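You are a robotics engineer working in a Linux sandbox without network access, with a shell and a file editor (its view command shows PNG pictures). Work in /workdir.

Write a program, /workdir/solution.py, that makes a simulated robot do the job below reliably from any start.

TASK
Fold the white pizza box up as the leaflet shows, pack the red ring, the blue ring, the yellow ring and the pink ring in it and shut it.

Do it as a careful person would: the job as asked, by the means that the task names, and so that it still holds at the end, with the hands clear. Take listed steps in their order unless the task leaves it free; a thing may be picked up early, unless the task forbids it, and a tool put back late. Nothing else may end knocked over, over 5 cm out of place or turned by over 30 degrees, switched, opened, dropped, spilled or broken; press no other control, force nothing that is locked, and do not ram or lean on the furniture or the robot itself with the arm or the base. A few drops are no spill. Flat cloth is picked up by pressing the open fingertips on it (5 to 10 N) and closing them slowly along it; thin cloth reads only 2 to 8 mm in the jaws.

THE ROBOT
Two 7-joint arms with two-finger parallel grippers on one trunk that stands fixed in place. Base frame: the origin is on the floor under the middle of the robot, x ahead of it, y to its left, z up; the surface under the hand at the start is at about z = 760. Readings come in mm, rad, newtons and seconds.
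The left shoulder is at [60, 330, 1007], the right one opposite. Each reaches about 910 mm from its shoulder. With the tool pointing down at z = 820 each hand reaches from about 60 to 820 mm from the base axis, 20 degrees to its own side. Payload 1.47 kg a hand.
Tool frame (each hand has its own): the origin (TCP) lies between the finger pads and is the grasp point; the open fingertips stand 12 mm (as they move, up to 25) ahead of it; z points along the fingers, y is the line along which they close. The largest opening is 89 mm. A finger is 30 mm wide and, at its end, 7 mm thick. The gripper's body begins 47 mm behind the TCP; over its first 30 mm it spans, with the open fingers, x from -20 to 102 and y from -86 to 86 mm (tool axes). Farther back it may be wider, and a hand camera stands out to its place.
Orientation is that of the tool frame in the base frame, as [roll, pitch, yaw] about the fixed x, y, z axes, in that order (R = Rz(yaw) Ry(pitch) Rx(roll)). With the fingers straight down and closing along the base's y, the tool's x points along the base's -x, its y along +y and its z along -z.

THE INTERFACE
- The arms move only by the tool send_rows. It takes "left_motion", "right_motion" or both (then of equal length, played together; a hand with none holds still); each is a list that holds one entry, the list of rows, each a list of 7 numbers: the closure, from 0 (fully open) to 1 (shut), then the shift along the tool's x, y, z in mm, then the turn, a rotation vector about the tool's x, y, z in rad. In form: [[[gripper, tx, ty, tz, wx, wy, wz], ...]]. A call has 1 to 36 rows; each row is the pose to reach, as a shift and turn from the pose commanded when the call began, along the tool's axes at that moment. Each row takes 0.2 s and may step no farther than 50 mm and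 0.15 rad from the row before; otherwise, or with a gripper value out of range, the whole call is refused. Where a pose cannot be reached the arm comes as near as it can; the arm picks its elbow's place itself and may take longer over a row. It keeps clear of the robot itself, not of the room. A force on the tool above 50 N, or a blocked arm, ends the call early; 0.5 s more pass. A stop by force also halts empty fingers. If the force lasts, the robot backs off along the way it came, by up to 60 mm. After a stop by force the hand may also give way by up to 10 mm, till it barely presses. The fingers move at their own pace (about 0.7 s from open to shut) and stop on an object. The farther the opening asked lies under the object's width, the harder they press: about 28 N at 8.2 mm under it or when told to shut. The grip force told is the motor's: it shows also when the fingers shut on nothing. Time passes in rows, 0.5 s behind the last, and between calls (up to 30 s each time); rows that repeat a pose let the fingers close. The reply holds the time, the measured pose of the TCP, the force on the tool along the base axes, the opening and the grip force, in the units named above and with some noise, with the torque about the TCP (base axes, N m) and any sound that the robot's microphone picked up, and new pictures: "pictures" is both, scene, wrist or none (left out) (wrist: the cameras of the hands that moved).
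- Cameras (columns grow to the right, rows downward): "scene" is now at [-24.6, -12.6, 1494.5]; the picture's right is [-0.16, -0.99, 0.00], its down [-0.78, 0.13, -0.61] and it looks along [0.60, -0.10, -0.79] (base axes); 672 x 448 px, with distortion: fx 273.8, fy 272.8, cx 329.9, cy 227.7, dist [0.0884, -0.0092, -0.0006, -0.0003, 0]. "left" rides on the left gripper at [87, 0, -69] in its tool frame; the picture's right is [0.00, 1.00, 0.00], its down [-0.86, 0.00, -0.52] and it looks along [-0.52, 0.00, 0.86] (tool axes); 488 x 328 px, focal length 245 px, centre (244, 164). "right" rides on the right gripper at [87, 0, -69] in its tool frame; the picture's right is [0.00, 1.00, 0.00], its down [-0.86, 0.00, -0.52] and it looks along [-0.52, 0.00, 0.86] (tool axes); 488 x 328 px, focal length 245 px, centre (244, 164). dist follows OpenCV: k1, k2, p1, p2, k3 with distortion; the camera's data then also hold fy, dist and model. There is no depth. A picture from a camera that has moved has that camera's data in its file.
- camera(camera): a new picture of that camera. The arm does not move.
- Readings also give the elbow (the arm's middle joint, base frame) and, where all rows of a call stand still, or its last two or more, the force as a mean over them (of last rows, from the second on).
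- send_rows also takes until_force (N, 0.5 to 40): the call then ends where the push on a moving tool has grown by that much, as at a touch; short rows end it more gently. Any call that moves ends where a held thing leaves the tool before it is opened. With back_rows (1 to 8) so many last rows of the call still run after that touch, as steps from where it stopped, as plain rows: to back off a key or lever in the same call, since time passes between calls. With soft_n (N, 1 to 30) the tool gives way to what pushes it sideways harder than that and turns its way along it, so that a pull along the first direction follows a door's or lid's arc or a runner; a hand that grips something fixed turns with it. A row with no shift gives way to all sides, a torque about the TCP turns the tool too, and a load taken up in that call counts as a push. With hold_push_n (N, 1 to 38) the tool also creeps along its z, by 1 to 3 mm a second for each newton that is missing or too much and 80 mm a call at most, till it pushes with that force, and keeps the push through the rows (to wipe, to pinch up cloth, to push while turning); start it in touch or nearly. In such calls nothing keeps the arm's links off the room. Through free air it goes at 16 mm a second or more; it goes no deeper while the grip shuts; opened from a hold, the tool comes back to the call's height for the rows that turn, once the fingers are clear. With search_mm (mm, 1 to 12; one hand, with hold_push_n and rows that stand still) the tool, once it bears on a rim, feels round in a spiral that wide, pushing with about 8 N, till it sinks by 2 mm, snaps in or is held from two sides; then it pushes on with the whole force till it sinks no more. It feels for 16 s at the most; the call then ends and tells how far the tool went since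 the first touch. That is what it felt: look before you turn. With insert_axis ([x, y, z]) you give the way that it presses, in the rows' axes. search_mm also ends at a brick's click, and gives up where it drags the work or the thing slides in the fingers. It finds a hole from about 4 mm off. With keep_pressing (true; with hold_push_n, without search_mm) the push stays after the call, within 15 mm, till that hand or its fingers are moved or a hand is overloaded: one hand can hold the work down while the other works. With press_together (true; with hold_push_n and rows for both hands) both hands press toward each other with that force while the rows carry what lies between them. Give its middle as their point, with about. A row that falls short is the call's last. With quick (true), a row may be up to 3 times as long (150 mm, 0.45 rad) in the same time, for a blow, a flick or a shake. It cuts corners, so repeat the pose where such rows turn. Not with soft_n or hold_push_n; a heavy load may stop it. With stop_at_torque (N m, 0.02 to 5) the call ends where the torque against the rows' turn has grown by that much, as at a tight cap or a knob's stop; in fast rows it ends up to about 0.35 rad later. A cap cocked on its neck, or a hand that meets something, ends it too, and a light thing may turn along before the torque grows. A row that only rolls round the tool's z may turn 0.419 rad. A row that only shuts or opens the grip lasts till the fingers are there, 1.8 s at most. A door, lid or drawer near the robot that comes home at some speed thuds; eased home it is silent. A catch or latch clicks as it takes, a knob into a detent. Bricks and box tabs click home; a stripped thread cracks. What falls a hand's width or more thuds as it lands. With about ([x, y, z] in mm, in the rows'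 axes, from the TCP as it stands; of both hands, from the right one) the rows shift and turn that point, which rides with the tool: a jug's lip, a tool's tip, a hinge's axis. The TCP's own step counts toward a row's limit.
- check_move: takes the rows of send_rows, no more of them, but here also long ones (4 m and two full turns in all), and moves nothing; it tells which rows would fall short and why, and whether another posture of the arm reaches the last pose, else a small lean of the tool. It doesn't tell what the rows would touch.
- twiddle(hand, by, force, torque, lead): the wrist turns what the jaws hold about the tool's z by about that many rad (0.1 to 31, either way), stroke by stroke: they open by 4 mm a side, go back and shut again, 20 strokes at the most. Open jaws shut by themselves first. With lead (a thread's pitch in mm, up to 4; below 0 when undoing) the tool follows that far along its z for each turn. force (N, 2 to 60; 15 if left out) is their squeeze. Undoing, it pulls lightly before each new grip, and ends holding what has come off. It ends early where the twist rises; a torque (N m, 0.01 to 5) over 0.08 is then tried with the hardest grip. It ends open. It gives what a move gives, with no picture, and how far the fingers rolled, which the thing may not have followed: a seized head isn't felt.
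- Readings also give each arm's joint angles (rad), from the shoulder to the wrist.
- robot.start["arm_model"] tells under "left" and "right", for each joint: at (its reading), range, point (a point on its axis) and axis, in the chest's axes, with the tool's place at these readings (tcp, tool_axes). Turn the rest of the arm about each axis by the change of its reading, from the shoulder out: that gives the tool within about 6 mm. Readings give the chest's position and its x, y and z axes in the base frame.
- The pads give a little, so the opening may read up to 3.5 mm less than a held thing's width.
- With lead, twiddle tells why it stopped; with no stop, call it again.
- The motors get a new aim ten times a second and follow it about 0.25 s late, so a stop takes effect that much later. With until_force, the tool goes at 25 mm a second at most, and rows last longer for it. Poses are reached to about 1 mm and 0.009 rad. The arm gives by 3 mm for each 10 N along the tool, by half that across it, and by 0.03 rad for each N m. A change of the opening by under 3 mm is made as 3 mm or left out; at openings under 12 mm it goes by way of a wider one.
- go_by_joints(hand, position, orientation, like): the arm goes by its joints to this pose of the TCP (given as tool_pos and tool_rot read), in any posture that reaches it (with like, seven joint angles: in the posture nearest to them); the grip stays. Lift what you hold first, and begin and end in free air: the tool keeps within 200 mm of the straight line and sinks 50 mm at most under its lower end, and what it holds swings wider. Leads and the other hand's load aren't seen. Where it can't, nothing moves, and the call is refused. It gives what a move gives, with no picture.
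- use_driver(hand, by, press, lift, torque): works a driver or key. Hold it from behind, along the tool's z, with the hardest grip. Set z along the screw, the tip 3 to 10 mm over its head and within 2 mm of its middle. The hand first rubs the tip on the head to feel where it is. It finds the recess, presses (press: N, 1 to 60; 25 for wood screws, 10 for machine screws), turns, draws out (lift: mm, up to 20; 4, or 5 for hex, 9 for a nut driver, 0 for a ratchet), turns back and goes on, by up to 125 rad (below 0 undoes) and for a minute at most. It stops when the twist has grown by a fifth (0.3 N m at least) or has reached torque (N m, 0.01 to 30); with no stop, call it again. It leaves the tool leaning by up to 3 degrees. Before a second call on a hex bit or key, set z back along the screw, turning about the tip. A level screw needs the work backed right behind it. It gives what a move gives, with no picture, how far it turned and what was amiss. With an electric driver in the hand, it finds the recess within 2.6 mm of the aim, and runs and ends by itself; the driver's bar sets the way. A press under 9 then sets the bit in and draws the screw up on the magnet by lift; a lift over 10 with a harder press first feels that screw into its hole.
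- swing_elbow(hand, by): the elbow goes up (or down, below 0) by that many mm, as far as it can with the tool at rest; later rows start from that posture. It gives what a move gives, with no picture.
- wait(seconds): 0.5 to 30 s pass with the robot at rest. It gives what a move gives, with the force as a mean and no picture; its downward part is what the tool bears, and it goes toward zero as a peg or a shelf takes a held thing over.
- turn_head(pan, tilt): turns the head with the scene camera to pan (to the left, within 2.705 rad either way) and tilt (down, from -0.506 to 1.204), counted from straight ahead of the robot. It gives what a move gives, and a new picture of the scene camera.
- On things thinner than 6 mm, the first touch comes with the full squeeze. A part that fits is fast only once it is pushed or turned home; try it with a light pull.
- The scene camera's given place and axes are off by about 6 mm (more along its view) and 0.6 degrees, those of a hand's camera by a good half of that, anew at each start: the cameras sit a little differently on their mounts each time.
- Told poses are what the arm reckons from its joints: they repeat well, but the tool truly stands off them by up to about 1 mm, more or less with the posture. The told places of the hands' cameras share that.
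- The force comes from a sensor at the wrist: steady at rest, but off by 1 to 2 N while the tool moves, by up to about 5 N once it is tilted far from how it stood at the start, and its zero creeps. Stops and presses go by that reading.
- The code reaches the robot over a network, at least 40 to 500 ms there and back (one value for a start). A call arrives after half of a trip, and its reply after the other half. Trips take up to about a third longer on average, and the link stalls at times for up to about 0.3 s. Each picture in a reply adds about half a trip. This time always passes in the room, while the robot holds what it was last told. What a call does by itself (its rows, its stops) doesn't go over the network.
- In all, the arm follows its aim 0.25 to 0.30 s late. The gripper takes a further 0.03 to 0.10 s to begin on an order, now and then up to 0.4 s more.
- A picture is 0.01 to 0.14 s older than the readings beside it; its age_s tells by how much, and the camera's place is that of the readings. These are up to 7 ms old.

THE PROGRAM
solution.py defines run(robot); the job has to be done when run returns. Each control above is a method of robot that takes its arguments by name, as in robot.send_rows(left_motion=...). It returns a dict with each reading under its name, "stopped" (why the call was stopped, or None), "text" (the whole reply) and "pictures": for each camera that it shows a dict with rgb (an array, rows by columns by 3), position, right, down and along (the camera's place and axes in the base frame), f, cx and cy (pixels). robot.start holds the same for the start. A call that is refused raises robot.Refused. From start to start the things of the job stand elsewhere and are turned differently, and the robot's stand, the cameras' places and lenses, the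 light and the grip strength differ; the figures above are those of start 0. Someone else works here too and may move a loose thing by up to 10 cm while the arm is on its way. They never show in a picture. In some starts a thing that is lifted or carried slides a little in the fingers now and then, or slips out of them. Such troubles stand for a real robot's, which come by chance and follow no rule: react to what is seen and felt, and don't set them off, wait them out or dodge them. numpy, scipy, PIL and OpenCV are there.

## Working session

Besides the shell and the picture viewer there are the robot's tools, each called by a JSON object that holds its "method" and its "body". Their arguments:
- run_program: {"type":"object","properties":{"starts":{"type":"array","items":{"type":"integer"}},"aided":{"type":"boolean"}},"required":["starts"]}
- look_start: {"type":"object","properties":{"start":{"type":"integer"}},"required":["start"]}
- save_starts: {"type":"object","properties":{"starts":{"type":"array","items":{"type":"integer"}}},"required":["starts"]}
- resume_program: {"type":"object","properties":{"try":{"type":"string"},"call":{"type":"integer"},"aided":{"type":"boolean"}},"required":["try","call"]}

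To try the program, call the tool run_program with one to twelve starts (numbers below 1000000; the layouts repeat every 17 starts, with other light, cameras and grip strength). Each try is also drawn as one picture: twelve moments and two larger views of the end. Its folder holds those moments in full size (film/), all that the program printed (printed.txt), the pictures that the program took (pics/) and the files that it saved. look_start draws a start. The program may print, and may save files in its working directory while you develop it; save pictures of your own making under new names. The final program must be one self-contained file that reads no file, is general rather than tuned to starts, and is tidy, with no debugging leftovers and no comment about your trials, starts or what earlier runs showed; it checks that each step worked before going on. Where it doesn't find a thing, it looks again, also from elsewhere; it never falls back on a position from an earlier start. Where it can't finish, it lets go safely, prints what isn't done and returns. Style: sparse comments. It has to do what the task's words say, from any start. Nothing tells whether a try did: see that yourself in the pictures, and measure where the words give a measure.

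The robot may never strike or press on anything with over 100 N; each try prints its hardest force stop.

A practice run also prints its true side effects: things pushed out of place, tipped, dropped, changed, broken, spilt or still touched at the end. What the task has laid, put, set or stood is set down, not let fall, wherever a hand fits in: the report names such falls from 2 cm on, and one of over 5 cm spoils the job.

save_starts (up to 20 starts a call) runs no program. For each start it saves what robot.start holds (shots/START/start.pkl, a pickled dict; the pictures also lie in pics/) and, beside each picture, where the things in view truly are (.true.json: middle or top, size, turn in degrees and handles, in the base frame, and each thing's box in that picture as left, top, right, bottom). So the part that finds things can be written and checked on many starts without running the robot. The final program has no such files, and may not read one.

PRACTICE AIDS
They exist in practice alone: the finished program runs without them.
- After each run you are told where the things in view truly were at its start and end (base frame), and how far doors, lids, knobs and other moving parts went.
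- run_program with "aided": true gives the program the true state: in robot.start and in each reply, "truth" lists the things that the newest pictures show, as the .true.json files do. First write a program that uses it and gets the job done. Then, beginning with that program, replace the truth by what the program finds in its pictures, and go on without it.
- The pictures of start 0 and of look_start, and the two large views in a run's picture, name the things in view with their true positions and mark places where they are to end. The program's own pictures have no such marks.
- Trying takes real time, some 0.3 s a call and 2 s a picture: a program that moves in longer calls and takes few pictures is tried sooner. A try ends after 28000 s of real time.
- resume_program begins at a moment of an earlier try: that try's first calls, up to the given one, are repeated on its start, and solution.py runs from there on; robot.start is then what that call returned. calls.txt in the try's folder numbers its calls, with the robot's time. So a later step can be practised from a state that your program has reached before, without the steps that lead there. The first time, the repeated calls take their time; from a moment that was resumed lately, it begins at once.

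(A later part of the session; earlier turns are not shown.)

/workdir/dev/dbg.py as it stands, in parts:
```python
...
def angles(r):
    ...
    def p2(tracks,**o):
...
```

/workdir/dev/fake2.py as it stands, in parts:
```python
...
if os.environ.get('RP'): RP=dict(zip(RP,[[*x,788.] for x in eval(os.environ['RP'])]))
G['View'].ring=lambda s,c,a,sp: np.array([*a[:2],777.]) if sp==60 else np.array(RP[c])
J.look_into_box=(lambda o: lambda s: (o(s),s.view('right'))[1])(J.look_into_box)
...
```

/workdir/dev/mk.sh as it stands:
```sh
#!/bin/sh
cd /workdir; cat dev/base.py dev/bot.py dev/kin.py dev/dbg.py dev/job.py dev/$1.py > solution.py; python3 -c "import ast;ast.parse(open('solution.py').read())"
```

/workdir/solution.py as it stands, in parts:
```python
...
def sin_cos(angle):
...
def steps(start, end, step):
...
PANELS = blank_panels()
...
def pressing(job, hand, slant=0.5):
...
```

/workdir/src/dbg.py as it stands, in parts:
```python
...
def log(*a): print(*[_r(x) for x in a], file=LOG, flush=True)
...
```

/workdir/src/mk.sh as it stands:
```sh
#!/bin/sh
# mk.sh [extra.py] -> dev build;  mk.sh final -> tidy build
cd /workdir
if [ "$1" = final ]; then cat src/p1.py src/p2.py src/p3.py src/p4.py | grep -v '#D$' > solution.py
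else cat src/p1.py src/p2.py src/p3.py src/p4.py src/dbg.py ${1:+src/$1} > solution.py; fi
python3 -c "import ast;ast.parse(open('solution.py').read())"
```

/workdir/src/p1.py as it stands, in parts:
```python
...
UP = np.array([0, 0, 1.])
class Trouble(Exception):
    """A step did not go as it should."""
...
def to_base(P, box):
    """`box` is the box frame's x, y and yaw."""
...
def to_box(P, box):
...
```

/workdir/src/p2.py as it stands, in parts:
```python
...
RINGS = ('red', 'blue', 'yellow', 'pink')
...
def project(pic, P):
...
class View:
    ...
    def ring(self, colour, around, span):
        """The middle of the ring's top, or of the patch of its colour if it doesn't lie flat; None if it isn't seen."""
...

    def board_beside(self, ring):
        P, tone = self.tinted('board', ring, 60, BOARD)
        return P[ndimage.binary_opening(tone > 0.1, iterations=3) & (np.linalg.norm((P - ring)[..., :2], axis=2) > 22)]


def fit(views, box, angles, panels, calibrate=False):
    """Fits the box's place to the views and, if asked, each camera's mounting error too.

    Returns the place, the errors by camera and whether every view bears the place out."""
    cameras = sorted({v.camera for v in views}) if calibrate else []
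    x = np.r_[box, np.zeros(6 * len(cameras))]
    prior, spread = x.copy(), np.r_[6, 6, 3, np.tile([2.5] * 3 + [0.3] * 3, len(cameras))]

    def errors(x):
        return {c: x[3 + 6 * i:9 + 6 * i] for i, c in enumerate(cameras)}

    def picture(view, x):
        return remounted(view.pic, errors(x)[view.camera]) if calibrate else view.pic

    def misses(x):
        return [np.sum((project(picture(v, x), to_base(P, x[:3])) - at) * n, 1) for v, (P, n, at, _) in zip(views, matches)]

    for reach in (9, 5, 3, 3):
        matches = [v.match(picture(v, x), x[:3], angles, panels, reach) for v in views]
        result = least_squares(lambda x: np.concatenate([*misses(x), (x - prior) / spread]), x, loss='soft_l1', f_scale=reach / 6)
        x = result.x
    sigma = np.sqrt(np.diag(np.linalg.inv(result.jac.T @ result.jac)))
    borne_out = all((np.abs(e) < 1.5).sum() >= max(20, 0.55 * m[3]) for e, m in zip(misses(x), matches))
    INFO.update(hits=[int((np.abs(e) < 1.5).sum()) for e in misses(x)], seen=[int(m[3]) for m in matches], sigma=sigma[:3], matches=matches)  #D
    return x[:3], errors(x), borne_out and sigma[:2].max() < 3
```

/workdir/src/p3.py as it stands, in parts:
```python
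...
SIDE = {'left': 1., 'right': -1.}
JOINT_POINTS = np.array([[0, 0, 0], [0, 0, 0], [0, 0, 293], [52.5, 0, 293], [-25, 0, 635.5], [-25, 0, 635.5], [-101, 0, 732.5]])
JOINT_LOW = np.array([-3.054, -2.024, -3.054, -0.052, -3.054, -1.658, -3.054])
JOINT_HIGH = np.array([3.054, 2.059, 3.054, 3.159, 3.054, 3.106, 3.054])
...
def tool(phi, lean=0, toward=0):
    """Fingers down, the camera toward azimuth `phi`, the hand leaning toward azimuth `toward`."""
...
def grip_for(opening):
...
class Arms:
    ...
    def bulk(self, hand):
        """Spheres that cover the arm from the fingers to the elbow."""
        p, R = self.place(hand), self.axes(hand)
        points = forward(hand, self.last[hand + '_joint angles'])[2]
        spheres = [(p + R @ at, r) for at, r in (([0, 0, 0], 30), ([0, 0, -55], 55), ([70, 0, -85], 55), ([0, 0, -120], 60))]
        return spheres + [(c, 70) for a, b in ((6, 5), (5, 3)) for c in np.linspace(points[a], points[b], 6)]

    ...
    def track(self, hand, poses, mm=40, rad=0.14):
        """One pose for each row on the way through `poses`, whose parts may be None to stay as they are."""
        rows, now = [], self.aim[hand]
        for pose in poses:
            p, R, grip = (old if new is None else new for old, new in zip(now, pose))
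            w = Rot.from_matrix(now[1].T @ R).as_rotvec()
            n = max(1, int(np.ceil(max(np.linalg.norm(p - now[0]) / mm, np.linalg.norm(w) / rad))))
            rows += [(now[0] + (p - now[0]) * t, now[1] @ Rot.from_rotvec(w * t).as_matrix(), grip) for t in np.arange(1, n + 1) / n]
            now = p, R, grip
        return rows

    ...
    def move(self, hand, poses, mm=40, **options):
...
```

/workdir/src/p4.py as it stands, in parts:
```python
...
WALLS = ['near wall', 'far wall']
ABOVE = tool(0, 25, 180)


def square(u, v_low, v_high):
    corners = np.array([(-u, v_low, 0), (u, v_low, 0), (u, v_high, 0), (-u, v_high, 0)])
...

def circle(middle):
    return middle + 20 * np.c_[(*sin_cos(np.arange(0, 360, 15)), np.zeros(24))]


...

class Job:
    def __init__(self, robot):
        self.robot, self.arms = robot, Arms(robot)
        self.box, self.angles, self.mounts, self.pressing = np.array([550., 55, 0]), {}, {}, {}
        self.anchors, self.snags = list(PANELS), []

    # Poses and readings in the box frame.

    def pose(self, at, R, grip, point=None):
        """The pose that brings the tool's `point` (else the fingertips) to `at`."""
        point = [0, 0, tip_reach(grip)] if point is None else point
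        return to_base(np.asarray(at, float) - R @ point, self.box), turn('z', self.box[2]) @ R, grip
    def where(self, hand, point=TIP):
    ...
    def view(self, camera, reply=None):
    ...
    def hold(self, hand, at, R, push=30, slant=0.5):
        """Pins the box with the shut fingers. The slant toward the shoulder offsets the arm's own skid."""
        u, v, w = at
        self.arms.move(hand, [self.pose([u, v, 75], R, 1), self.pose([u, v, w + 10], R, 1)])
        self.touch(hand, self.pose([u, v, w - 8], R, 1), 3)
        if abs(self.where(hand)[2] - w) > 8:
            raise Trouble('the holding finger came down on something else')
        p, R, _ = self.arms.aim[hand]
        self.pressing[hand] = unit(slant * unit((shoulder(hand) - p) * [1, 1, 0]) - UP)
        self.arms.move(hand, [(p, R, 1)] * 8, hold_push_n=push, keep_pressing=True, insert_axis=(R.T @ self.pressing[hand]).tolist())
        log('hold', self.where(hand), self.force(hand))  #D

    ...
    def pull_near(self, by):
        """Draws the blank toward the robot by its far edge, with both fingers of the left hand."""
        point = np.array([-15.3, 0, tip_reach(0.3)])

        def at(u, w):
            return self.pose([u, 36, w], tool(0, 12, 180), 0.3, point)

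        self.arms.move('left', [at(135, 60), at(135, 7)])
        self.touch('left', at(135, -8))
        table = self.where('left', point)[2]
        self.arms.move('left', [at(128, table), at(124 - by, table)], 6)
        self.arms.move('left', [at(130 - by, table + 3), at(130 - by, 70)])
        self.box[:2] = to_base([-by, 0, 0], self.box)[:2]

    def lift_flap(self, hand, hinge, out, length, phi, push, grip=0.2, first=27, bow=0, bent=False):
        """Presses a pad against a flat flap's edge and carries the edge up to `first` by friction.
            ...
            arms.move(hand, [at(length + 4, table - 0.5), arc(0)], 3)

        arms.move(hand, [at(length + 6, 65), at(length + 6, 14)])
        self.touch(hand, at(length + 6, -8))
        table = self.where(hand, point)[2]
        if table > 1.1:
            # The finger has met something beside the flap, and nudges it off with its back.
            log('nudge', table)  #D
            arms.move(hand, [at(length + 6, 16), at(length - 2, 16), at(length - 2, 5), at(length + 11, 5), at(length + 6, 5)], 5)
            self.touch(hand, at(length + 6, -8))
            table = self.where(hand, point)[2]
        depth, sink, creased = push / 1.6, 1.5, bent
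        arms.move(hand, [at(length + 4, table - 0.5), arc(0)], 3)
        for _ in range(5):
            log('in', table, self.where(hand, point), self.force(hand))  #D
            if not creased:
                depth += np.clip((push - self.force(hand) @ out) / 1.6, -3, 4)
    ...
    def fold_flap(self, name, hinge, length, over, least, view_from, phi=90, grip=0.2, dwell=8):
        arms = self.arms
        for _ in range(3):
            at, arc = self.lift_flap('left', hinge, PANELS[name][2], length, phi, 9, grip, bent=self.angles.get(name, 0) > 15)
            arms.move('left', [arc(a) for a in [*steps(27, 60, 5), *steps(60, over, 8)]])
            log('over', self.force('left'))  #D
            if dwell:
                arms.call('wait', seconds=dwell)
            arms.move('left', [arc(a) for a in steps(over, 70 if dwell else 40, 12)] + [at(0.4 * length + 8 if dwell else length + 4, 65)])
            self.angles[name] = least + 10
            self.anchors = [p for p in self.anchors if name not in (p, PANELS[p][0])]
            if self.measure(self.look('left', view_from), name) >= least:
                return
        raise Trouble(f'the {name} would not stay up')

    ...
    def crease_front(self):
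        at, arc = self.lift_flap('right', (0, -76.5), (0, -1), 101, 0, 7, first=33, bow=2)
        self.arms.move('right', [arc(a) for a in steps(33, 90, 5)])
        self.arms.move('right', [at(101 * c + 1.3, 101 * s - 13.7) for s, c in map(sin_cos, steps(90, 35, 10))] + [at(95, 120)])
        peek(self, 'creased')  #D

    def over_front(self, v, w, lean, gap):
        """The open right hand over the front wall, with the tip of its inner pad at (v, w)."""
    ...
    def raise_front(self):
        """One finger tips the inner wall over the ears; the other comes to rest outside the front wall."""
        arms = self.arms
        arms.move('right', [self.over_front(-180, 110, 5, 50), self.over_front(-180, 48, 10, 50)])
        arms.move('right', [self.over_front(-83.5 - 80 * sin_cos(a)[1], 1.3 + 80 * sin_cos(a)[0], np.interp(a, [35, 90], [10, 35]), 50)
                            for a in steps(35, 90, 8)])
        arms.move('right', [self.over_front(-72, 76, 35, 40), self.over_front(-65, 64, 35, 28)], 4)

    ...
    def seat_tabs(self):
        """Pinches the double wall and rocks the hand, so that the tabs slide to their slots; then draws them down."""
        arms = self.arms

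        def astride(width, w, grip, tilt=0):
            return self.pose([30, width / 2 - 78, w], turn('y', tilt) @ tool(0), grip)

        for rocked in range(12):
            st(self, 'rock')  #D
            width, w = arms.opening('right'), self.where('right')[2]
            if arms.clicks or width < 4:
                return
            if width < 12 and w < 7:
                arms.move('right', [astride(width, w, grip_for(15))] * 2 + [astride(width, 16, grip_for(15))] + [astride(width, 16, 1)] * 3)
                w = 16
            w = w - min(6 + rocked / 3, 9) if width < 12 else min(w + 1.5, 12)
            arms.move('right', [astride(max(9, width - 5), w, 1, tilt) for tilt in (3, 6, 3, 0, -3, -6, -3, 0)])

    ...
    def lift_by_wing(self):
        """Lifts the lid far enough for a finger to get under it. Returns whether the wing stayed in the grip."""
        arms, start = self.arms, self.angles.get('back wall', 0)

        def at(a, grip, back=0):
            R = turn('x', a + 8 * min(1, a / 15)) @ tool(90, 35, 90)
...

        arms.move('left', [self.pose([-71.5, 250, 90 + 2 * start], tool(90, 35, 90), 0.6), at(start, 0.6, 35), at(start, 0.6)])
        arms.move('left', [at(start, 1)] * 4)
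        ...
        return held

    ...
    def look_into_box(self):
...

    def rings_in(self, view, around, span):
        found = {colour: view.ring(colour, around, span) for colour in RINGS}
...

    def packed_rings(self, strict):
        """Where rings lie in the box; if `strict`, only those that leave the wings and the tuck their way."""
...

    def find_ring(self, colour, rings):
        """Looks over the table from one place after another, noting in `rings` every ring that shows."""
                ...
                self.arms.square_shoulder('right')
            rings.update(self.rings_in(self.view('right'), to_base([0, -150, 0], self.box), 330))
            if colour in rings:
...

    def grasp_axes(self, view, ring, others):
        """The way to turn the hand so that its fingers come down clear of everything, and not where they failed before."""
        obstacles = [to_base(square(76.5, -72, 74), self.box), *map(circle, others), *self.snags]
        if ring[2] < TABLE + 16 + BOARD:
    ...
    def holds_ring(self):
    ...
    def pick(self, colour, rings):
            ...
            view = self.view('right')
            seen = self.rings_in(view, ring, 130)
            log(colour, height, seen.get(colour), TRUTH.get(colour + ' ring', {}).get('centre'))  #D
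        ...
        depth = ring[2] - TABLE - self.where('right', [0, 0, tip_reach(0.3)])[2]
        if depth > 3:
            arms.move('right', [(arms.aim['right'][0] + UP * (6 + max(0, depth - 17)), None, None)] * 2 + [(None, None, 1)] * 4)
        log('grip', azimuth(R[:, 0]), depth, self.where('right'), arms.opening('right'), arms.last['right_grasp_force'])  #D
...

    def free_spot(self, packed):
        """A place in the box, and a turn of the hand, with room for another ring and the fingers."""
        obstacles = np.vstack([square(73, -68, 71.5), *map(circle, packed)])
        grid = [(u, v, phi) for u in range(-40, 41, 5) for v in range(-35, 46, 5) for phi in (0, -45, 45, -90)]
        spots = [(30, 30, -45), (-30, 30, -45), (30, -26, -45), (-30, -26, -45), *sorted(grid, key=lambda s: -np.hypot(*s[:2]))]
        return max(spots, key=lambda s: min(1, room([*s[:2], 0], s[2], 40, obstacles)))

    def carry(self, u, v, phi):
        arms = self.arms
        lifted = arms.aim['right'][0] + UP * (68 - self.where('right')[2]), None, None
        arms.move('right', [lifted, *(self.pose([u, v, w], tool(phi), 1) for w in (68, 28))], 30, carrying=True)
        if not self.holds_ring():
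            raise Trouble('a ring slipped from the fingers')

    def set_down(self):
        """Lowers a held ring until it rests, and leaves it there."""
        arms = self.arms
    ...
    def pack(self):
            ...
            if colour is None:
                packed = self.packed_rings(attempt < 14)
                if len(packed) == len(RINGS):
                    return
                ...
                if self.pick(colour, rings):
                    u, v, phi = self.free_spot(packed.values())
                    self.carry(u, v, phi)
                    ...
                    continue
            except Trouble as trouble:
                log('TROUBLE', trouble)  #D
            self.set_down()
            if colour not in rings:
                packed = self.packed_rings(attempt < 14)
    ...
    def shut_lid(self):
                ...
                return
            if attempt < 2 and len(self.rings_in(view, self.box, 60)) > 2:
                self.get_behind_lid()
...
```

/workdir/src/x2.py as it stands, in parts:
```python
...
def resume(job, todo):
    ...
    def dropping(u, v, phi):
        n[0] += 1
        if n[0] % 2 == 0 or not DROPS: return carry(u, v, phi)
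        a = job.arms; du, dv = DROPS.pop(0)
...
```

```bash
cd /workdir && python3 - <<'E'
s=open('src/p4.py').read()
old=s[s.index("    def packed_rings("):s.index("    def find_ring(")]
new='''    def review(self, rings, packed, strict):
        """Where the packed rings lie. If `strict`, one that fell in or lies in a flap's way has to be laid anew."""
        seen = self.rings_in(self.look_into_box(), self.box, 60)
        rings.update(seen)
        places = {colour: to_box(p, self.box) for colour, p in seen.items() if colour in packed or not strict}
        log('in box', places)  #D
        low, high = ([-48, -42], [48, 60]) if strict else (-62, 62)
        return {colour: p for colour, p in places.items() if np.all((low < p[:2]) & (p[:2] < high))}

'''
s=s.replace(old,new)
s=s.replace("packed = self.packed_rings(attempt < 14)","packed = self.review(rings, packed, attempt < 14)")
s=s.replace("obstacles = [to_base(square(76.5, -72, 74), self.box), *map(circle, others), *self.snags]",
"obstacles = [to_base(np.vstack([INSIDE, OUTSIDE]), self.box), *map(circle, others), *self.snags]")
s=s.replace("np.vstack([square(73, -68, 71.5), *map(circle, packed)])","np.vstack([INSIDE, *map(circle, packed)])")
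s=s.replace('''

def circle(middle):''','''

INSIDE, OUTSIDE = square(73, -68, 71.5), square(79, -79, 79)


def circle(middle):''')
open('src/p4.py','w').write(s)
E
sed -i 's/^DROPS = .*/DROPS = [(10, -79), (-20, -100), (-10, -56), (22, 14)]/; s/if n\[0\] % 2 == 0 or not DROPS/if n[0] % 2 == 0 or not DROPS/' src/x2.py; src/mk.sh x2.py
```

```text
(no output)
```

{"method": "resume_program", "body": {"try": "042_start29", "call": 181, "aided": true}}

```text
start 29: the program ran to its end; ended at 832 s after 240 calls; force stops 0; side effects: ring pink was dropped, not set down; pink ring was let fall 5 cm into its place; picture: runs/044_start29/film.png
truly, at the start (base frame, mm): white pizza box middle [598.0, 96.0, 761.0], turned 3.0 degrees; red ring middle [528.0, -298.0, 780.0], turned 99.0 degrees; white pizza box inside top [598.0, 98.0, 763.0], turned 3.0 degrees; blue ring middle [516.0, -214.0, 780.0], turned 99.0 degrees; yellow ring middle [444.0, -311.0, 780.0], turned 99.0 degrees; pink ring middle [432.0, -227.0, 780.0], turned 99.0 degrees; napkin ring board middle [480.0, -263.0, 766.0], turned 99.0 degrees; white pizza box left side middle [497.0, 91.0, 761.0], turned to 0.0 degrees (shut 90.0, open 0.0); white pizza box left back ear middle [492.0, 191.0, 761.0], turned to 0.0 degrees (shut 90.0, open 0.0); white pizza box left front ear middle [503.0, -11.0, 761.0], turned to -0.0 degrees (shut 90.0, open 0.0); white pizza box back wall middle [592.0, 197.0, 761.0], turned to -0.0 degrees (shut 90.0, open 0.0); white pizza box front wall middle [603.0, -4.0, 761.0], turned to -0.0 degrees (shut 90.0, open 0.0); white pizza box wall top middle [605.0, -32.0, 761.0], turned to -0.0 degrees (shut 90.0, open 0.0); white pizza box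 inner wall middle [606.0, -59.0, 761.0], turned to -0.0 degrees (shut 90.0, open 0.0); white pizza box left lid wing middle [497.0, 290.0, 761.0], turned to 0.0 degrees (shut 90.0, open 0.0); white pizza box right side middle [698.0, 102.0, 761.0], turned to 0.0 degrees (shut 90.0, open 0.0)
truly, at the end (base frame, mm): white pizza box inside top [526.0, 89.0, 763.0], turned 3.0 degrees; white pizza box lid middle [526.0, 95.0, 807.0], turned to 94.8 degrees (shut 90.0, open 0.0); white pizza box left lid wing middle [454.0, 88.0, 788.0], turned to 90.6 degrees (shut 90.0, open 0.0); white pizza box left side middle [450.0, 83.0, 786.0], turned to 89.6 degrees (shut 90.0, open 0.0); white pizza box wall top middle [530.0, 14.0, 810.0], turned to 88.1 degrees (shut 90.0, open 0.0); white pizza box inner wall middle [530.0, 18.0, 786.0], turned to 91.1 degrees (shut 90.0, open 0.0); white pizza box lid flap middle [530.0, 22.0, 784.0], turned to 84.8 degrees (shut 90.0, open 0.0); white pizza box front wall middle [531.0, 11.0, 786.0], turned to 89.4 degrees (shut 90.0, open 0.0); white pizza box back wall middle [522.0, 165.0, 786.0], turned to 87.5 degrees (shut 90.0, open 0.0); white pizza box right lid wing middle [598.0, 96.0, 788.0], turned to 90.6 degrees (shut 90.0, open 0.0); white pizza box right back ear middle [572.0, 164.0, 786.0], turned to 89.5 degrees (shut 90.0, open 0.0); white pizza box right side middle [603.0, 92.0, 786.0], turned to 89.6 degrees (shut 90.0, open 0.0); napkin ring board middle [480.0, -263.0, 766.0], turned 99.0 degrees; mixing cup middle [832.0, 458.0, 795.0], turned -90.0 degrees; paint cup middle [820.0, 550.0, 790.0], turned -90.0 degrees
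truly, parts that move: white pizza box left side turns from 90 (shut) to 0 (open) degrees: 0 at the start, 0 to 89.6 on the way, 89.6 at the end; white pizza box left back ear turns from 90 (shut) to 0 (open) degrees: 0 at the start, 0 to 90 on the way, 89.5 at the end; white pizza box left front ear turns from 90 (shut) to 0 (open) degrees: -0 at the start, -0 to -0 on the way, -0 at the end; white pizza box back wall turns from 90 (shut) to 0 (open) degrees: -0 at the start, -0 to 90.5 on the way, 87.5 at the end; white pizza box front wall turns from 90 (shut) to 0 (open) degrees: -0 at the start, -0 to 89.5 on the way, 89.4 at the end; white pizza box wall top turns from 90 (shut) to 0 (open) degrees: -0 at the start, -0 to 88.1 on the way, 88.1 at the end; white pizza box inner wall turns from 90 (shut) to 0 (open) degrees: -0 at the start, -0 to 98.6 on the way, 91.1 at the end; white pizza box left lid wing turns from 90 (shut) to 0 (open) degrees: 0 at the start, 0 to 90.6 on the way, 90.6 at the end
```

```bash
cd /workdir && sed 's/, /,/g; s/\.0,/,/g; s/\.0\]/]/g; s/  */ /g' runs/044_start29/log.txt | grep -v "^ loc" | sed '/== shut/,$d' | cut -c1-130; tail -2 runs/044_start29/log.txt
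```

```text
== pack the rings 453.6 1
red 110 [529.5,-297.7,788] [528,-298,780]
red 60 [528.5,-298.7,788] [528,-298,780]
grip 0.0 16.2 [-16.7,-388.5,13.9] 41.2 27.7
DROPPED 10 -79 {'r': [7,-123,8],'b': [-26,-303,20],'y': [-102,-396,20],'p': [-110,-312,20]}
TROUBLE test drop
in box {}
red 110 [541.6,-32.1,777] [539,-32,768]
red 60 [539.1,-33.1,777] [539,-32,768]
grip -60.0 17.2 [6.3,-123.8,2.7] 41.2 27.7
set [30.1,30.5,5.4] [0.2,0.1,0.5] 41.2
blue 110 [516.1,-213.6,788] [516,-214,780]
blue 60 [516.6,-214.6,788] [516,-214,780]
grip 0.0 16.1 [-24.9,-303.6,13.6] 41.2 27.4
DROPPED -20 -100 {'r': [29,31,11],'b': [-22,-99,8],'y': [-102,-396,20],'p': [-110,-312,20]}
TROUBLE test drop
in box {'red': [30.2,31.5,17]}
blue 110 [510,-11.2,777] [509,-10,768]
blue 60 [509,-12.2,777] [509,-10,768]
grip -90.0 17.1 [-21.9,-103.2,2.1] 41.2 28.2
set [-30.3,30.1,5] [0,0.2,0.5] 41.2
yellow 110 [445.5,-311.2,788] [444,-311,780]
yellow 60 [444.5,-310.7,788] [444,-311,780]
grip 0.0 16.4 [-100.7,-396.1,13.4] 41.2 27.8
DROPPED -10 -56 {'r': [29,31,11],'b': [-33,33,11],'y': [-13,-12,11],'p': [-110,-312,20]}
TROUBLE test drop
in box {'red': [30.1,31.5,17],'blue': [-32.9,33.2,17]}
yellow 110 [514.4,77.7,777] [513,77,771]
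yellow 60 [513.4,78.2,777] [513,77,771]
grip -90.0 14.1 [-15.4,-12,5] 41.2 27.4
set [29,-26.3,4.9] [0.1,-0.4,0.1] 41.2
pink 110 [433,-227.7,788] [432,-227,780]
pink 60 [432,-227.2,788] [432,-227,780]
grip 0.0 16.5 [-108.3,-312.8,14.1] 41.2 28.1
DROPPED 22 14 {'r': [29,31,11],'b': [-33,32,11],'y': [30,-28,11],'p': [2,13,24]}
TROUBLE test drop
in box {'red': [30.2,31.5,17],'blue': [-34.3,33.3,17],'yellow': [31.6,-28.7,17]}
pink 110 [518.8,103.3,777] [527,104,784]
pink 60 [516.3,103.8,777] [527,104,784]
grip -15.0 -1.4 [-8.5,13.6,14.6] 62.0 0.1
in box {'red': [30.2,31.5,17],'blue': [-34.3,33.3,17],'yellow': [31.6,-28.7,17]}
pink 110 [518.8,104.8,777] [527,104,784]
pink 60 [513.3,103.8,777] [527,104,784]
grip -30.0 -1.5 [-11.9,13.8,14.7] 62.4 0.1
in box {'red': [30.2,31.5,17],'blue': [-34.3,33.3,17],'yellow': [31.6,-28.7,17]}
pink 110 [518.8,103.3,777] [527,104,784]
pink 60 [514.8,103.8,777] [527,104,784]
grip 0.0 -1.7 [-10.6,12.9,14.9] 62.4 0.0
in box {'red': [30.2,31.5,17],'blue': [-34.3,33.3,17],'yellow': [31.6,-28.7,17]}
pink 110 [518.8,103.3,777] [527,104,784]
pink 60 [513.3,103.8,777] [527,104,784]
grip -30.0 -1.8 [-12.2,13.8,15] 62.4 0.2
in box {'red': [30.2,31.5,17],'blue': [-34.3,33.3,17],'yellow': [31.6,-28.7,17]}
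pink 110 [518.8,104.8,777] [527,104,784]
pink 60 [514.8,103.8,777] [527,104,784]
grip 0.0 -1.5 [-10.3,13.7,14.7] 62.4 0.1
in box {'red': [30.2,31.5,17],'blue': [-34.3,33.3,17],'yellow': [31.6,-28.7,17]}
pink 110 [518.8,104.8,777] [527,104,784]
pink 60 [513.3,102.3,777] [527,104,784]
grip -30.0 -1.6 [-11.5,12.2,14.8] 62.0 0.1
in box {'red': [30.2,31.5,17],'blue': [-34.3,33.3,17],'yellow': [31.6,-28.7,17]}
pink 110 [518.8,104.8,777] [527,104,784]
pink 60 [513.3,103.8,777] [527,104,784]
grip -15.0 -1.2 [-11.6,13.8,14.4] 62.4 0.2
in box {'red': [30.2,31.5,17],'blue': [-34.3,33.3,17],'yellow': [31.6,-28.7,17]}
pink 110 [518.8,104.8,777] [527,104,784]
pink 60 [513.3,103.8,777] [527,104,784]
grip -15.0 -1.6 [-12,13.5,14.8] 62.4 0.3
in box {'red': [30.2,31.5,17],'blue': [-34.3,33.3,17],'yellow': [31.6,-28.7,17],'pink': [2.4,16.4,17]}
in box {'red': [30.2,31.5,17],'blue': [-34.3,33.3,17],'yellow': [31.6,-28.7,17],'pink': [2.4,16.4,17]}
shut True [56.0, 200.5, 170.1999969482422]
   end  [0.2, 0.1, 0.0] {}
```

```bash
cd /workdir && python3 - <<'E'
s=open('src/p4.py').read()
s=s.replace("        if depth > 3:\n","        if depth > -8:\n")
old=s[s.index("    def carry("):s.index("    def set_down(")]
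new='''    def carry(self, u, v, phi):
        arms, gripped_at = self.arms, self.where('right')[2]
        high = max(68, gripped_at + 55)
        lifted = arms.aim['right'][0] + UP * (high - gripped_at), None, None
        arms.move('right', [lifted, *(self.pose([u, v, w], tool(phi), 1) for w in (high, high - 40))], 30, carrying=True)
        if not self.holds_ring():
            raise Trouble('a ring slipped from the fingers')

'''
s=s.replace(old,new)
open('src/p4.py','w').write(s)
E
sed -i 's/^DROPS = .*/DROPS = [(22, 14), (-8, 22)]/; s/if n\[0\] % 2 == 0 or not DROPS/if n[0] not in (3, 5)/' src/x2.py; src/mk.sh x2.py
```

```text
(no output)
```

{"method": "resume_program", "body": {"try": "042_start29", "call": 181, "aided": true}}

```text
start 29: the program ran to its end; ended at 675 s after 120 calls; force stops 0; side effects: yellow ring was let fall 5 cm into its place; pink ring was let fall 5 cm into its place; picture: runs/045_start29/film.png
truly, at the start (base frame, mm): white pizza box middle [598.0, 96.0, 761.0], turned 3.0 degrees; red ring middle [528.0, -298.0, 780.0], turned 99.0 degrees; white pizza box inside top [598.0, 98.0, 763.0], turned 3.0 degrees; blue ring middle [516.0, -214.0, 780.0], turned 99.0 degrees; yellow ring middle [444.0, -311.0, 780.0], turned 99.0 degrees; pink ring middle [432.0, -227.0, 780.0], turned 99.0 degrees; napkin ring board middle [480.0, -263.0, 766.0], turned 99.0 degrees; white pizza box left side middle [497.0, 91.0, 761.0], turned to 0.0 degrees (shut 90.0, open 0.0); white pizza box left back ear middle [492.0, 191.0, 761.0], turned to 0.0 degrees (shut 90.0, open 0.0); white pizza box left front ear middle [503.0, -11.0, 761.0], turned to -0.0 degrees (shut 90.0, open 0.0); white pizza box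 back wall middle [592.0, 197.0, 761.0], turned to -0.0 degrees (shut 90.0, open 0.0); white pizza box front wall middle [603.0, -4.0, 761.0], turned to -0.0 degrees (shut 90.0, open 0.0); white pizza box wall top middle [605.0, -32.0, 761.0], turned to -0.0 degrees (shut 90.0, open 0.0); white pizza box inner wall middle [606.0, -59.0, 761.0], turned to -0.0 degrees (shut 90.0, open 0.0); white pizza box left lid wing middle [497.0, 290.0, 761.0], turned to 0.0 degrees (shut 90.0, open 0.0); white pizza box right side middle [698.0, 102.0, 761.0], turned to 0.0 degrees (shut 90.0, open 0.0)
truly, at the end (base frame, mm): white pizza box inside top [527.0, 87.0, 763.0], turned 3.0 degrees; white pizza box lid middle [527.0, 92.0, 807.0], turned to 94.8 degrees (shut 90.0, open 0.0); white pizza box left lid wing middle [455.0, 86.0, 788.0], turned to 90.6 degrees (shut 90.0, open 0.0); white pizza box left side middle [451.0, 81.0, 786.0], turned to 89.6 degrees (shut 90.0, open 0.0); white pizza box wall top middle [532.0, 12.0, 810.0], turned to 87.7 degrees (shut 90.0, open 0.0); white pizza box inner wall middle [531.0, 16.0, 786.0], turned to 91.5 degrees (shut 90.0, open 0.0); white pizza box lid flap middle [531.0, 20.0, 784.0], turned to 84.9 degrees (shut 90.0, open 0.0); white pizza box front wall middle [532.0, 9.0, 786.0], turned to 89.4 degrees (shut 90.0, open 0.0); white pizza box back wall middle [522.0, 163.0, 786.0], turned to 87.5 degrees (shut 90.0, open 0.0); white pizza box right lid wing middle [598.0, 95.0, 788.0], turned to 90.9 degrees (shut 90.0, open 0.0); white pizza box right back ear middle [572.0, 162.0, 786.0], turned to 89.5 degrees (shut 90.0, open 0.0); white pizza box right side middle [604.0, 90.0, 786.0], turned to 89.6 degrees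 (shut 90.0, open 0.0); napkin ring board middle [480.0, -263.0, 766.0], turned 99.0 degrees; mixing cup middle [832.0, 458.0, 795.0], turned -90.0 degrees; paint cup middle [820.0, 550.0, 790.0], turned -90.0 degrees
truly, parts that move: white pizza box left side turns from 90 (shut) to 0 (open) degrees: 0 at the start, 0 to 89.6 on the way, 89.6 at the end; white pizza box left back ear turns from 90 (shut) to 0 (open) degrees: 0 at the start, 0 to 90.1 on the way, 89.5 at the end; white pizza box left front ear turns from 90 (shut) to 0 (open) degrees: -0 at the start, -0 to 89.6 on the way, 89.6 at the end; white pizza box back wall turns from 90 (shut) to 0 (open) degrees: -0 at the start, -0 to 90.5 on the way, 87.5 at the end; white pizza box front wall turns from 90 (shut) to 0 (open) degrees: -0 at the start, -0 to 90.5 on the way, 89.4 at the end; white pizza box wall top turns from 90 (shut) to 0 (open) degrees: -0 at the start, -0 to 87.7 on the way, 87.7 at the end; white pizza box inner wall turns from 90 (shut) to 0 (open) degrees: -0 at the start, -0 to 98.6 on the way, 91.5 at the end; white pizza box left lid wing turns from 90 (shut) to 0 (open) degrees: 0 at the start, 0 to 90.6 on the way, 90.6 at the end
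```

```bash
cd /workdir && sed 's/, /,/g; s/\.0,/,/g; s/\.0\]/]/g; s/  */ /g' runs/045_start29/log.txt | grep -v "^ loc" | sed '/== shut/,$d' | grep -v " 110 " | tail -n +8 | cut -c1-130 | head -40; tail -2 runs/045_start29/log.txt
```

```text
yellow 60 [445,-311.7,788] [444,-311,780]
grip 0.0 16.4 [-102.8,-397.2,14.1] 41.2 28.0
DROPPED 22 14 {'r': [29,29,11],'b': [-29,30,11],'y': [19,6,21],'p': [-110,-312,20]}
TROUBLE test drop
in box {'red': [31.7,31.4,17],'blue': [-29.9,31.6,17]}
yellow 60 [543.3,95.6,777] [544,97,781]
grip -90.0 -1.8 [17.1,4.5,20.7] 42.4 27.5
set [29.8,-25.7,20.2] [-0.1,0.1,0.1] 42.0
pink 60 [431,-226.7,788] [432,-227,780]
grip 0.0 16.2 [-109.9,-312,14.1] 41.2 28.2
DROPPED -8 22 {'r': [28,31,11],'b': [-29,30,11],'y': [25,-16,11],'p': [-9,23,27]}
TROUBLE test drop
in box {'red': [28.7,31.6,17],'blue': [-31.4,31.7,17],'yellow': [26.1,-17.9,17]}
pink 60 [513.3,106.1,777] [516,113,787]
grip 75.0 -1.8 [-11.1,16.1,21.1] 40.0 28.1
set [-30.4,-25.4,5.2] [0.2,-0,0.6] 40.0
in box {'red': [28.7,31.6,17],'blue': [-29.9,31.6,17],'yellow': [26.2,-16.4,17],'pink': [-26.6,-21.1,17]}
shut True [52.20000076293945, 188.60000610351562, 159.10000610351562]
   end  [-0.1, 0.1, -0.0] {}
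```

```bash
cd /workdir && python3 - <<'E'
s=open('src/p4.py').read()
s=s.replace("""            except Trouble as trouble:
                log('TROUBLE', trouble)  #D
""","""            except Trouble as trouble:
                print(f'Trying the {colour} ring again: {trouble}.')
                log('TROUBLE', trouble)  #D
""")
s=s.replace("np.array([550., 55, 0]), {}, {}, {}","WORKSPACE, {}, {}, {}")
s=s.replace("ABOVE = tool(0, 25, 180)\n","ABOVE = tool(0, 25, 180)\n# The middle of the reach of both hands, about which the blank is sought.\nWORKSPACE = np.array([550., 55, 0])\n")
s=s.replace("        self.box[:2] = to_base([-by, 0, 0], self.box)[:2]","        self.box = np.r_[to_base([-by, 0, 0], self.box)[:2], self.box[2]]")
open('src/p4.py','w').write(s)
E
src/mk.sh final && wc solution.py && (python3 -m pyflakes solution.py 2>&1 | head) ; python3 - <<'E'
import ast,builtins,re,collections
src=open('/workdir/solution.py').read(); t=ast.parse(src)
names=collections.Counter(n.id for n in ast.walk(t) if isinstance(n,ast.Name) and isinstance(n.ctx,ast.Load))
attrs=collections.Counter(n.attr for n in ast.walk(t) if isinstance(n,ast.Attribute))
defined={n.name for n in ast.walk(t) if isinstance(n,(ast.FunctionDef,ast.ClassDef))}
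stored={n.id for n in ast.walk(t) if isinstance(n,ast.Name) and isinstance(n.ctx,ast.Store)}|{a.arg for a in ast.walk(t) if isinstance(a,ast.arg)}|{(a.asname or a.name) for a in ast.walk(t) if isinstance(a,ast.alias)}|{h.name for h in ast.walk(t) if isinstance(h,ast.ExceptHandler)}
print('undefined',[n for n in names if n not in defined|stored and not hasattr(builtins,n)])
print('unused defs',[d for d in defined if not names[d] and not attrs[d]])
for f in ast.walk(t):
    if isinstance(f,ast.FunctionDef):
        L={n.id for n in ast.walk(f) if isinstance(n,ast.Name) and isinstance(n.ctx,ast.Load)}
        S={n.id for n in ast.walk(f) if isinstance(n,ast.Name) and isinstance(n.ctx,ast.Store)}|{a.arg for a in f.args.args}
        if S-L-{'_'}: print(f.name,S-L-{'_'})
print('unused globals',[n.id for s in t.body if isinstance(s,ast.Assign) for n in ast.walk(s) if isinstance(n,ast.Name) and isinstance(n.ctx,ast.Store) and not names[n.id]])
print('long',[(i+1,len(l)) for i,l in enumerate(src.splitlines()) if len(l)>125])
print(re.findall(r'\n\n\n\n+',src))
E
```

```text
 1047  6474 50655 solution.py
python3.13: No module named pyflakes
undefined []
unused defs ['__init__', 'run']
rings_in {'self'}
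free_spot {'self'}
unused globals []
long [(291, 130), (301, 128), (413, 133), (591, 133), (651, 130), (672, 126), (676, 139), (732, 128), (743, 135), (765, 140), (822, 127), (913, 128), (922, 128)]
[]
```

```bash
cd /workdir && python3 - <<'E'
def edit(f,pairs):
    s=open(f).read()
    for a,b in pairs:
        assert a in s,(f,a)
        s=s.replace(a,b)
    open(f,'w').write(s)
edit('src/p2.py',[
("""        return [np.sum((project(picture(v, x), to_base(P, x[:3])) - at) * n, 1) for v, (P, n, at, _) in zip(views, matches)]
""","""        return [np.sum((project(picture(v, x), to_base(P, x[:3])) - at) * n, 1)
                for v, (P, n, at, _) in zip(views, matches)]

    def residuals(x):
        return np.concatenate([*misses(x), (x - prior) / spread])
"""),
("least_squares(lambda x: np.concatenate([*misses(x), (x - prior) / spread]), x, loss","least_squares(residuals, x, loss"),
("    def board_beside(self, ring):","""    def rings(self, around, span):
        found = {colour: self.ring(colour, around, span) for colour in RINGS}
        return {colour: p for colour, p in found.items() if p is not None}

    def board_beside(self, ring):"""),
])
edit('src/p3.py',[
("""JOINT_POINTS = np.array([[0, 0, 0], [0, 0, 0], [0, 0, 293], [52.5, 0, 293], [-25, 0, 635.5], [-25, 0, 635.5], [-101, 0, 732.5]])""",
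"""JOINT_POINTS = np.array([[0, 0, 0], [0, 0, 0], [0, 0, 293], [52.5, 0, 293],
                         [-25, 0, 635.5], [-25, 0, 635.5], [-101, 0, 732.5]])"""),
("""        spheres = [(p + R @ at, r) for at, r in (([0, 0, 0], 30), ([0, 0, -55], 55), ([70, 0, -85], 55), ([0, 0, -120], 60))]
        return spheres + [(c, 70) for a, b in ((6, 5), (5, 3)) for c in np.linspace(points[a], points[b], 6)]""",
"""        gripper = ([0, 0, 0], 30), ([0, 0, -55], 55), ([70, 0, -85], 55), ([0, 0, -120], 60)
        forearm = [(c, 70) for a, b in ((6, 5), (5, 3)) for c in np.linspace(points[a], points[b], 6)]
        return [(p + R @ at, radius) for at, radius in gripper] + forearm"""),
("""            rows += [(now[0] + (p - now[0]) * t, now[1] @ Rot.from_rotvec(w * t).as_matrix(), grip) for t in np.arange(1, n + 1) / n]""",
"""            rows += [(now[0] + (p - now[0]) * t, now[1] @ Rot.from_rotvec(w * t).as_matrix(), grip)
                     for t in np.arange(1, n + 1) / n]"""),
])
s=open('src/p4.py').read()
fs=s[s.index("    def free_spot("):s.index("    def carry(")]
ri=s[s.index("    def rings_in("):s.index("    def review(")]
edit('src/p4.py',[
(fs,''),(ri,''),
("\n\nclass Job:","\n\n"+"\n".join(l[4:] for l in fs.replace("(self, packed)","(packed)").replace("""    spots = [(30, 30, -45), (-30, 30, -45), (30, -26, -45), (-30, -26, -45), *sorted(grid, key=lambda s: -np.hypot(*s[:2]))]""","""    corners = [(u, v, -45) for v in (30, -26) for u in (30, -30)]
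        spots = corners + sorted(grid, key=lambda s: -np.hypot(*s[:2]))""").rstrip().splitlines())+"\n\n\nclass Job:"),
("self.free_spot(","free_spot("),
("self.rings_in(self.look_into_box(), self.box, 60)","self.look_into_box().rings(self.box, 60)"),
("self.rings_in(self.view('right'), to_base([0, -150, 0], self.box), 330)","self.view('right').rings(to_base([0, -150, 0], self.box), 330)"),
("self.rings_in(view, ring, 130)","view.rings(ring, 130)"),
("self.rings_in(view, self.box, 60)","view.rings(self.box, 60)"),
("""        self.arms.move(hand, [(p, R, 1)] * 8, hold_push_n=push, keep_pressing=True, insert_axis=(R.T @ self.pressing[hand]).tolist())""",
"""        self.arms.move(hand, [(p, R, 1)] * 8, hold_push_n=push, keep_pressing=True,
                       insert_axis=(R.T @ self.pressing[hand]).tolist())"""),
("""            arms.move(hand, [at(length + 6, 16), at(length - 2, 16), at(length - 2, 5), at(length + 11, 5), at(length + 6, 5)], 5)""",
"""            arms.move(hand, [at(length + r, w) for r, w in ((6, 16), (-2, 16), (-2, 5), (11, 5), (6, 5))], 5)"""),
("""            at, arc = self.lift_flap('left', hinge, PANELS[name][2], length, phi, 9, grip, bent=self.angles.get(name, 0) > 15)""",
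"""            bent = self.angles.get(name, 0) > 15
            at, arc = self.lift_flap('left', hinge, PANELS[name][2], length, phi, 9, grip, bent=bent)"""),
("""            arms.move('left', [arc(a) for a in steps(over, 70 if dwell else 40, 12)] + [at(0.4 * length + 8 if dwell else length + 4, 65)])""",
"""            slack, clear = (70, 0.4 * length + 8) if dwell else (40, length + 4)
            arms.move('left', [arc(a) for a in steps(over, slack, 12)] + [at(clear, 65)])"""),
("""        self.arms.move('right', [at(101 * c + 1.3, 101 * s - 13.7) for s, c in map(sin_cos, steps(90, 35, 10))] + [at(95, 120)])""",
"""        back = [at(101 * c + 1.3, 101 * s - 13.7) for s, c in map(sin_cos, steps(90, 35, 10))]
        self.arms.move('right', [*back, at(95, 120)])"""),
("""        arms.move('right', [self.over_front(-83.5 - 80 * sin_cos(a)[1], 1.3 + 80 * sin_cos(a)[0], np.interp(a, [35, 90], [10, 35]), 50)
                            for a in steps(35, 90, 8)])""",
"""        arms.move('right', [self.over_front(-83.5 - 80 * sin_cos(a)[1], 1.3 + 80 * sin_cos(a)[0],
                                            np.interp(a, [35, 90], [10, 35]), 50) for a in steps(35, 90, 8)])"""),
("""                arms.move('right', [astride(width, w, grip_for(15))] * 2 + [astride(width, 16, grip_for(15))] + [astride(width, 16, 1)] * 3)
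                w = 16""",
"""                let_go = [astride(width, height, grip_for(15)) for height in (w, w, 16)]
                arms.move('right', let_go + [astride(width, 16, 1)] * 3)
                w = 16"""),
("""        arms.move('left', [self.pose([-71.5, 250, 90 + 2 * start], tool(90, 35, 90), 0.6), at(start, 0.6, 35), at(start, 0.6)])""",
"""        above = self.pose([-71.5, 250, 90 + 2 * start], tool(90, 35, 90), 0.6)
        arms.move('left', [above, at(start, 0.6, 35), at(start, 0.6)])"""),
("""            arms.move('right', [(arms.aim['right'][0] + UP * (6 + max(0, depth - 17)), None, None)] * 2 + [(None, None, 1)] * 4)""",
"""            eased = arms.aim['right'][0] + UP * (6 + max(0, depth - 17))
            arms.move('right', [(eased, None, None)] * 2 + [(None, None, 1)] * 4)"""),
])
E
sed -i "s/^G\['View'\].ring=/G['View'].board_beside=lambda s,r: np.zeros((0,3))\nG['View'].ring=/" dev/fake2.py
src/mk.sh && FAIL=0.2 python3 dev/fake2.py 520 50 0 600 100 3 | cut -c1-150 | tail -8; src/mk.sh final; awk 'length>124{print FILENAME": "FNR": "length}' solution.py; sed -n '/^# ---- The job/,/^class Job/p' solution.py
```

```text
== [520.0, 50.0, 0.0]
time 589 calls 226 most -439.17257454517886
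== [600.0, 100.0, 3.0]
time 573 calls 220 most -434.3888537613702
solution.py: 664: 125
solution.py: 772: 125
solution.py: 1051: 125
# ---- The job ----

FRONT = ['front wall', 'ridge', 'inner wall']
BACK = ['back wall', 'lid']
WINGS = ['near wing', 'far wing']
WALLS = ['near wall', 'far wall']
ABOVE = tool(0, 25, 180)
# The middle of the reach of both hands, about which the blank is sought.
WORKSPACE = np.array([550., 55, 0])


def square(u, v_low, v_high):
    corners = np.array([(-u, v_low, 0), (u, v_low, 0), (u, v_high, 0), (-u, v_high, 0)])
    return np.vstack([np.linspace(a, b, 25) for a, b in zip(corners, np.roll(corners, -1, 0))])


INSIDE, OUTSIDE = square(73, -68, 71.5), square(79, -79, 79)


def circle(middle):
    return middle + 20 * np.c_[(*sin_cos(np.arange(0, 360, 15)), np.zeros(24))]


def room(middle, phi, reach, obstacles):
    """How far the obstacle points stay off a ring and the fingers on it, whose backs are `reach` from its middle."""
    x, y, _ = np.abs((obstacles - middle) @ turn('z', phi)).T
    return np.minimum(np.maximum(x - 16, y - reach), np.hypot(x, y) - 18).min()


def free_spot(packed):
    """A place in the box, and a turn of the hand, with room for another ring and the fingers."""
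    obstacles = np.vstack([INSIDE, *map(circle, packed)])
    grid = [(u, v, phi) for u in range(-40, 41, 5) for v in range(-35, 46, 5) for phi in (0, -45, 45, -90)]
    corners = [(u, v, -45) for v in (30, -26) for u in (30, -30)]
    spots = corners + sorted(grid, key=lambda s: -np.hypot(*s[:2]))
    return max(spots, key=lambda s: min(1, room([*s[:2], 0], s[2], 40, obstacles)))


class Job:
```

```bash
cd /workdir && cp src/p?.py bak/ && src/mk.sh
```

```text
(no output)
```

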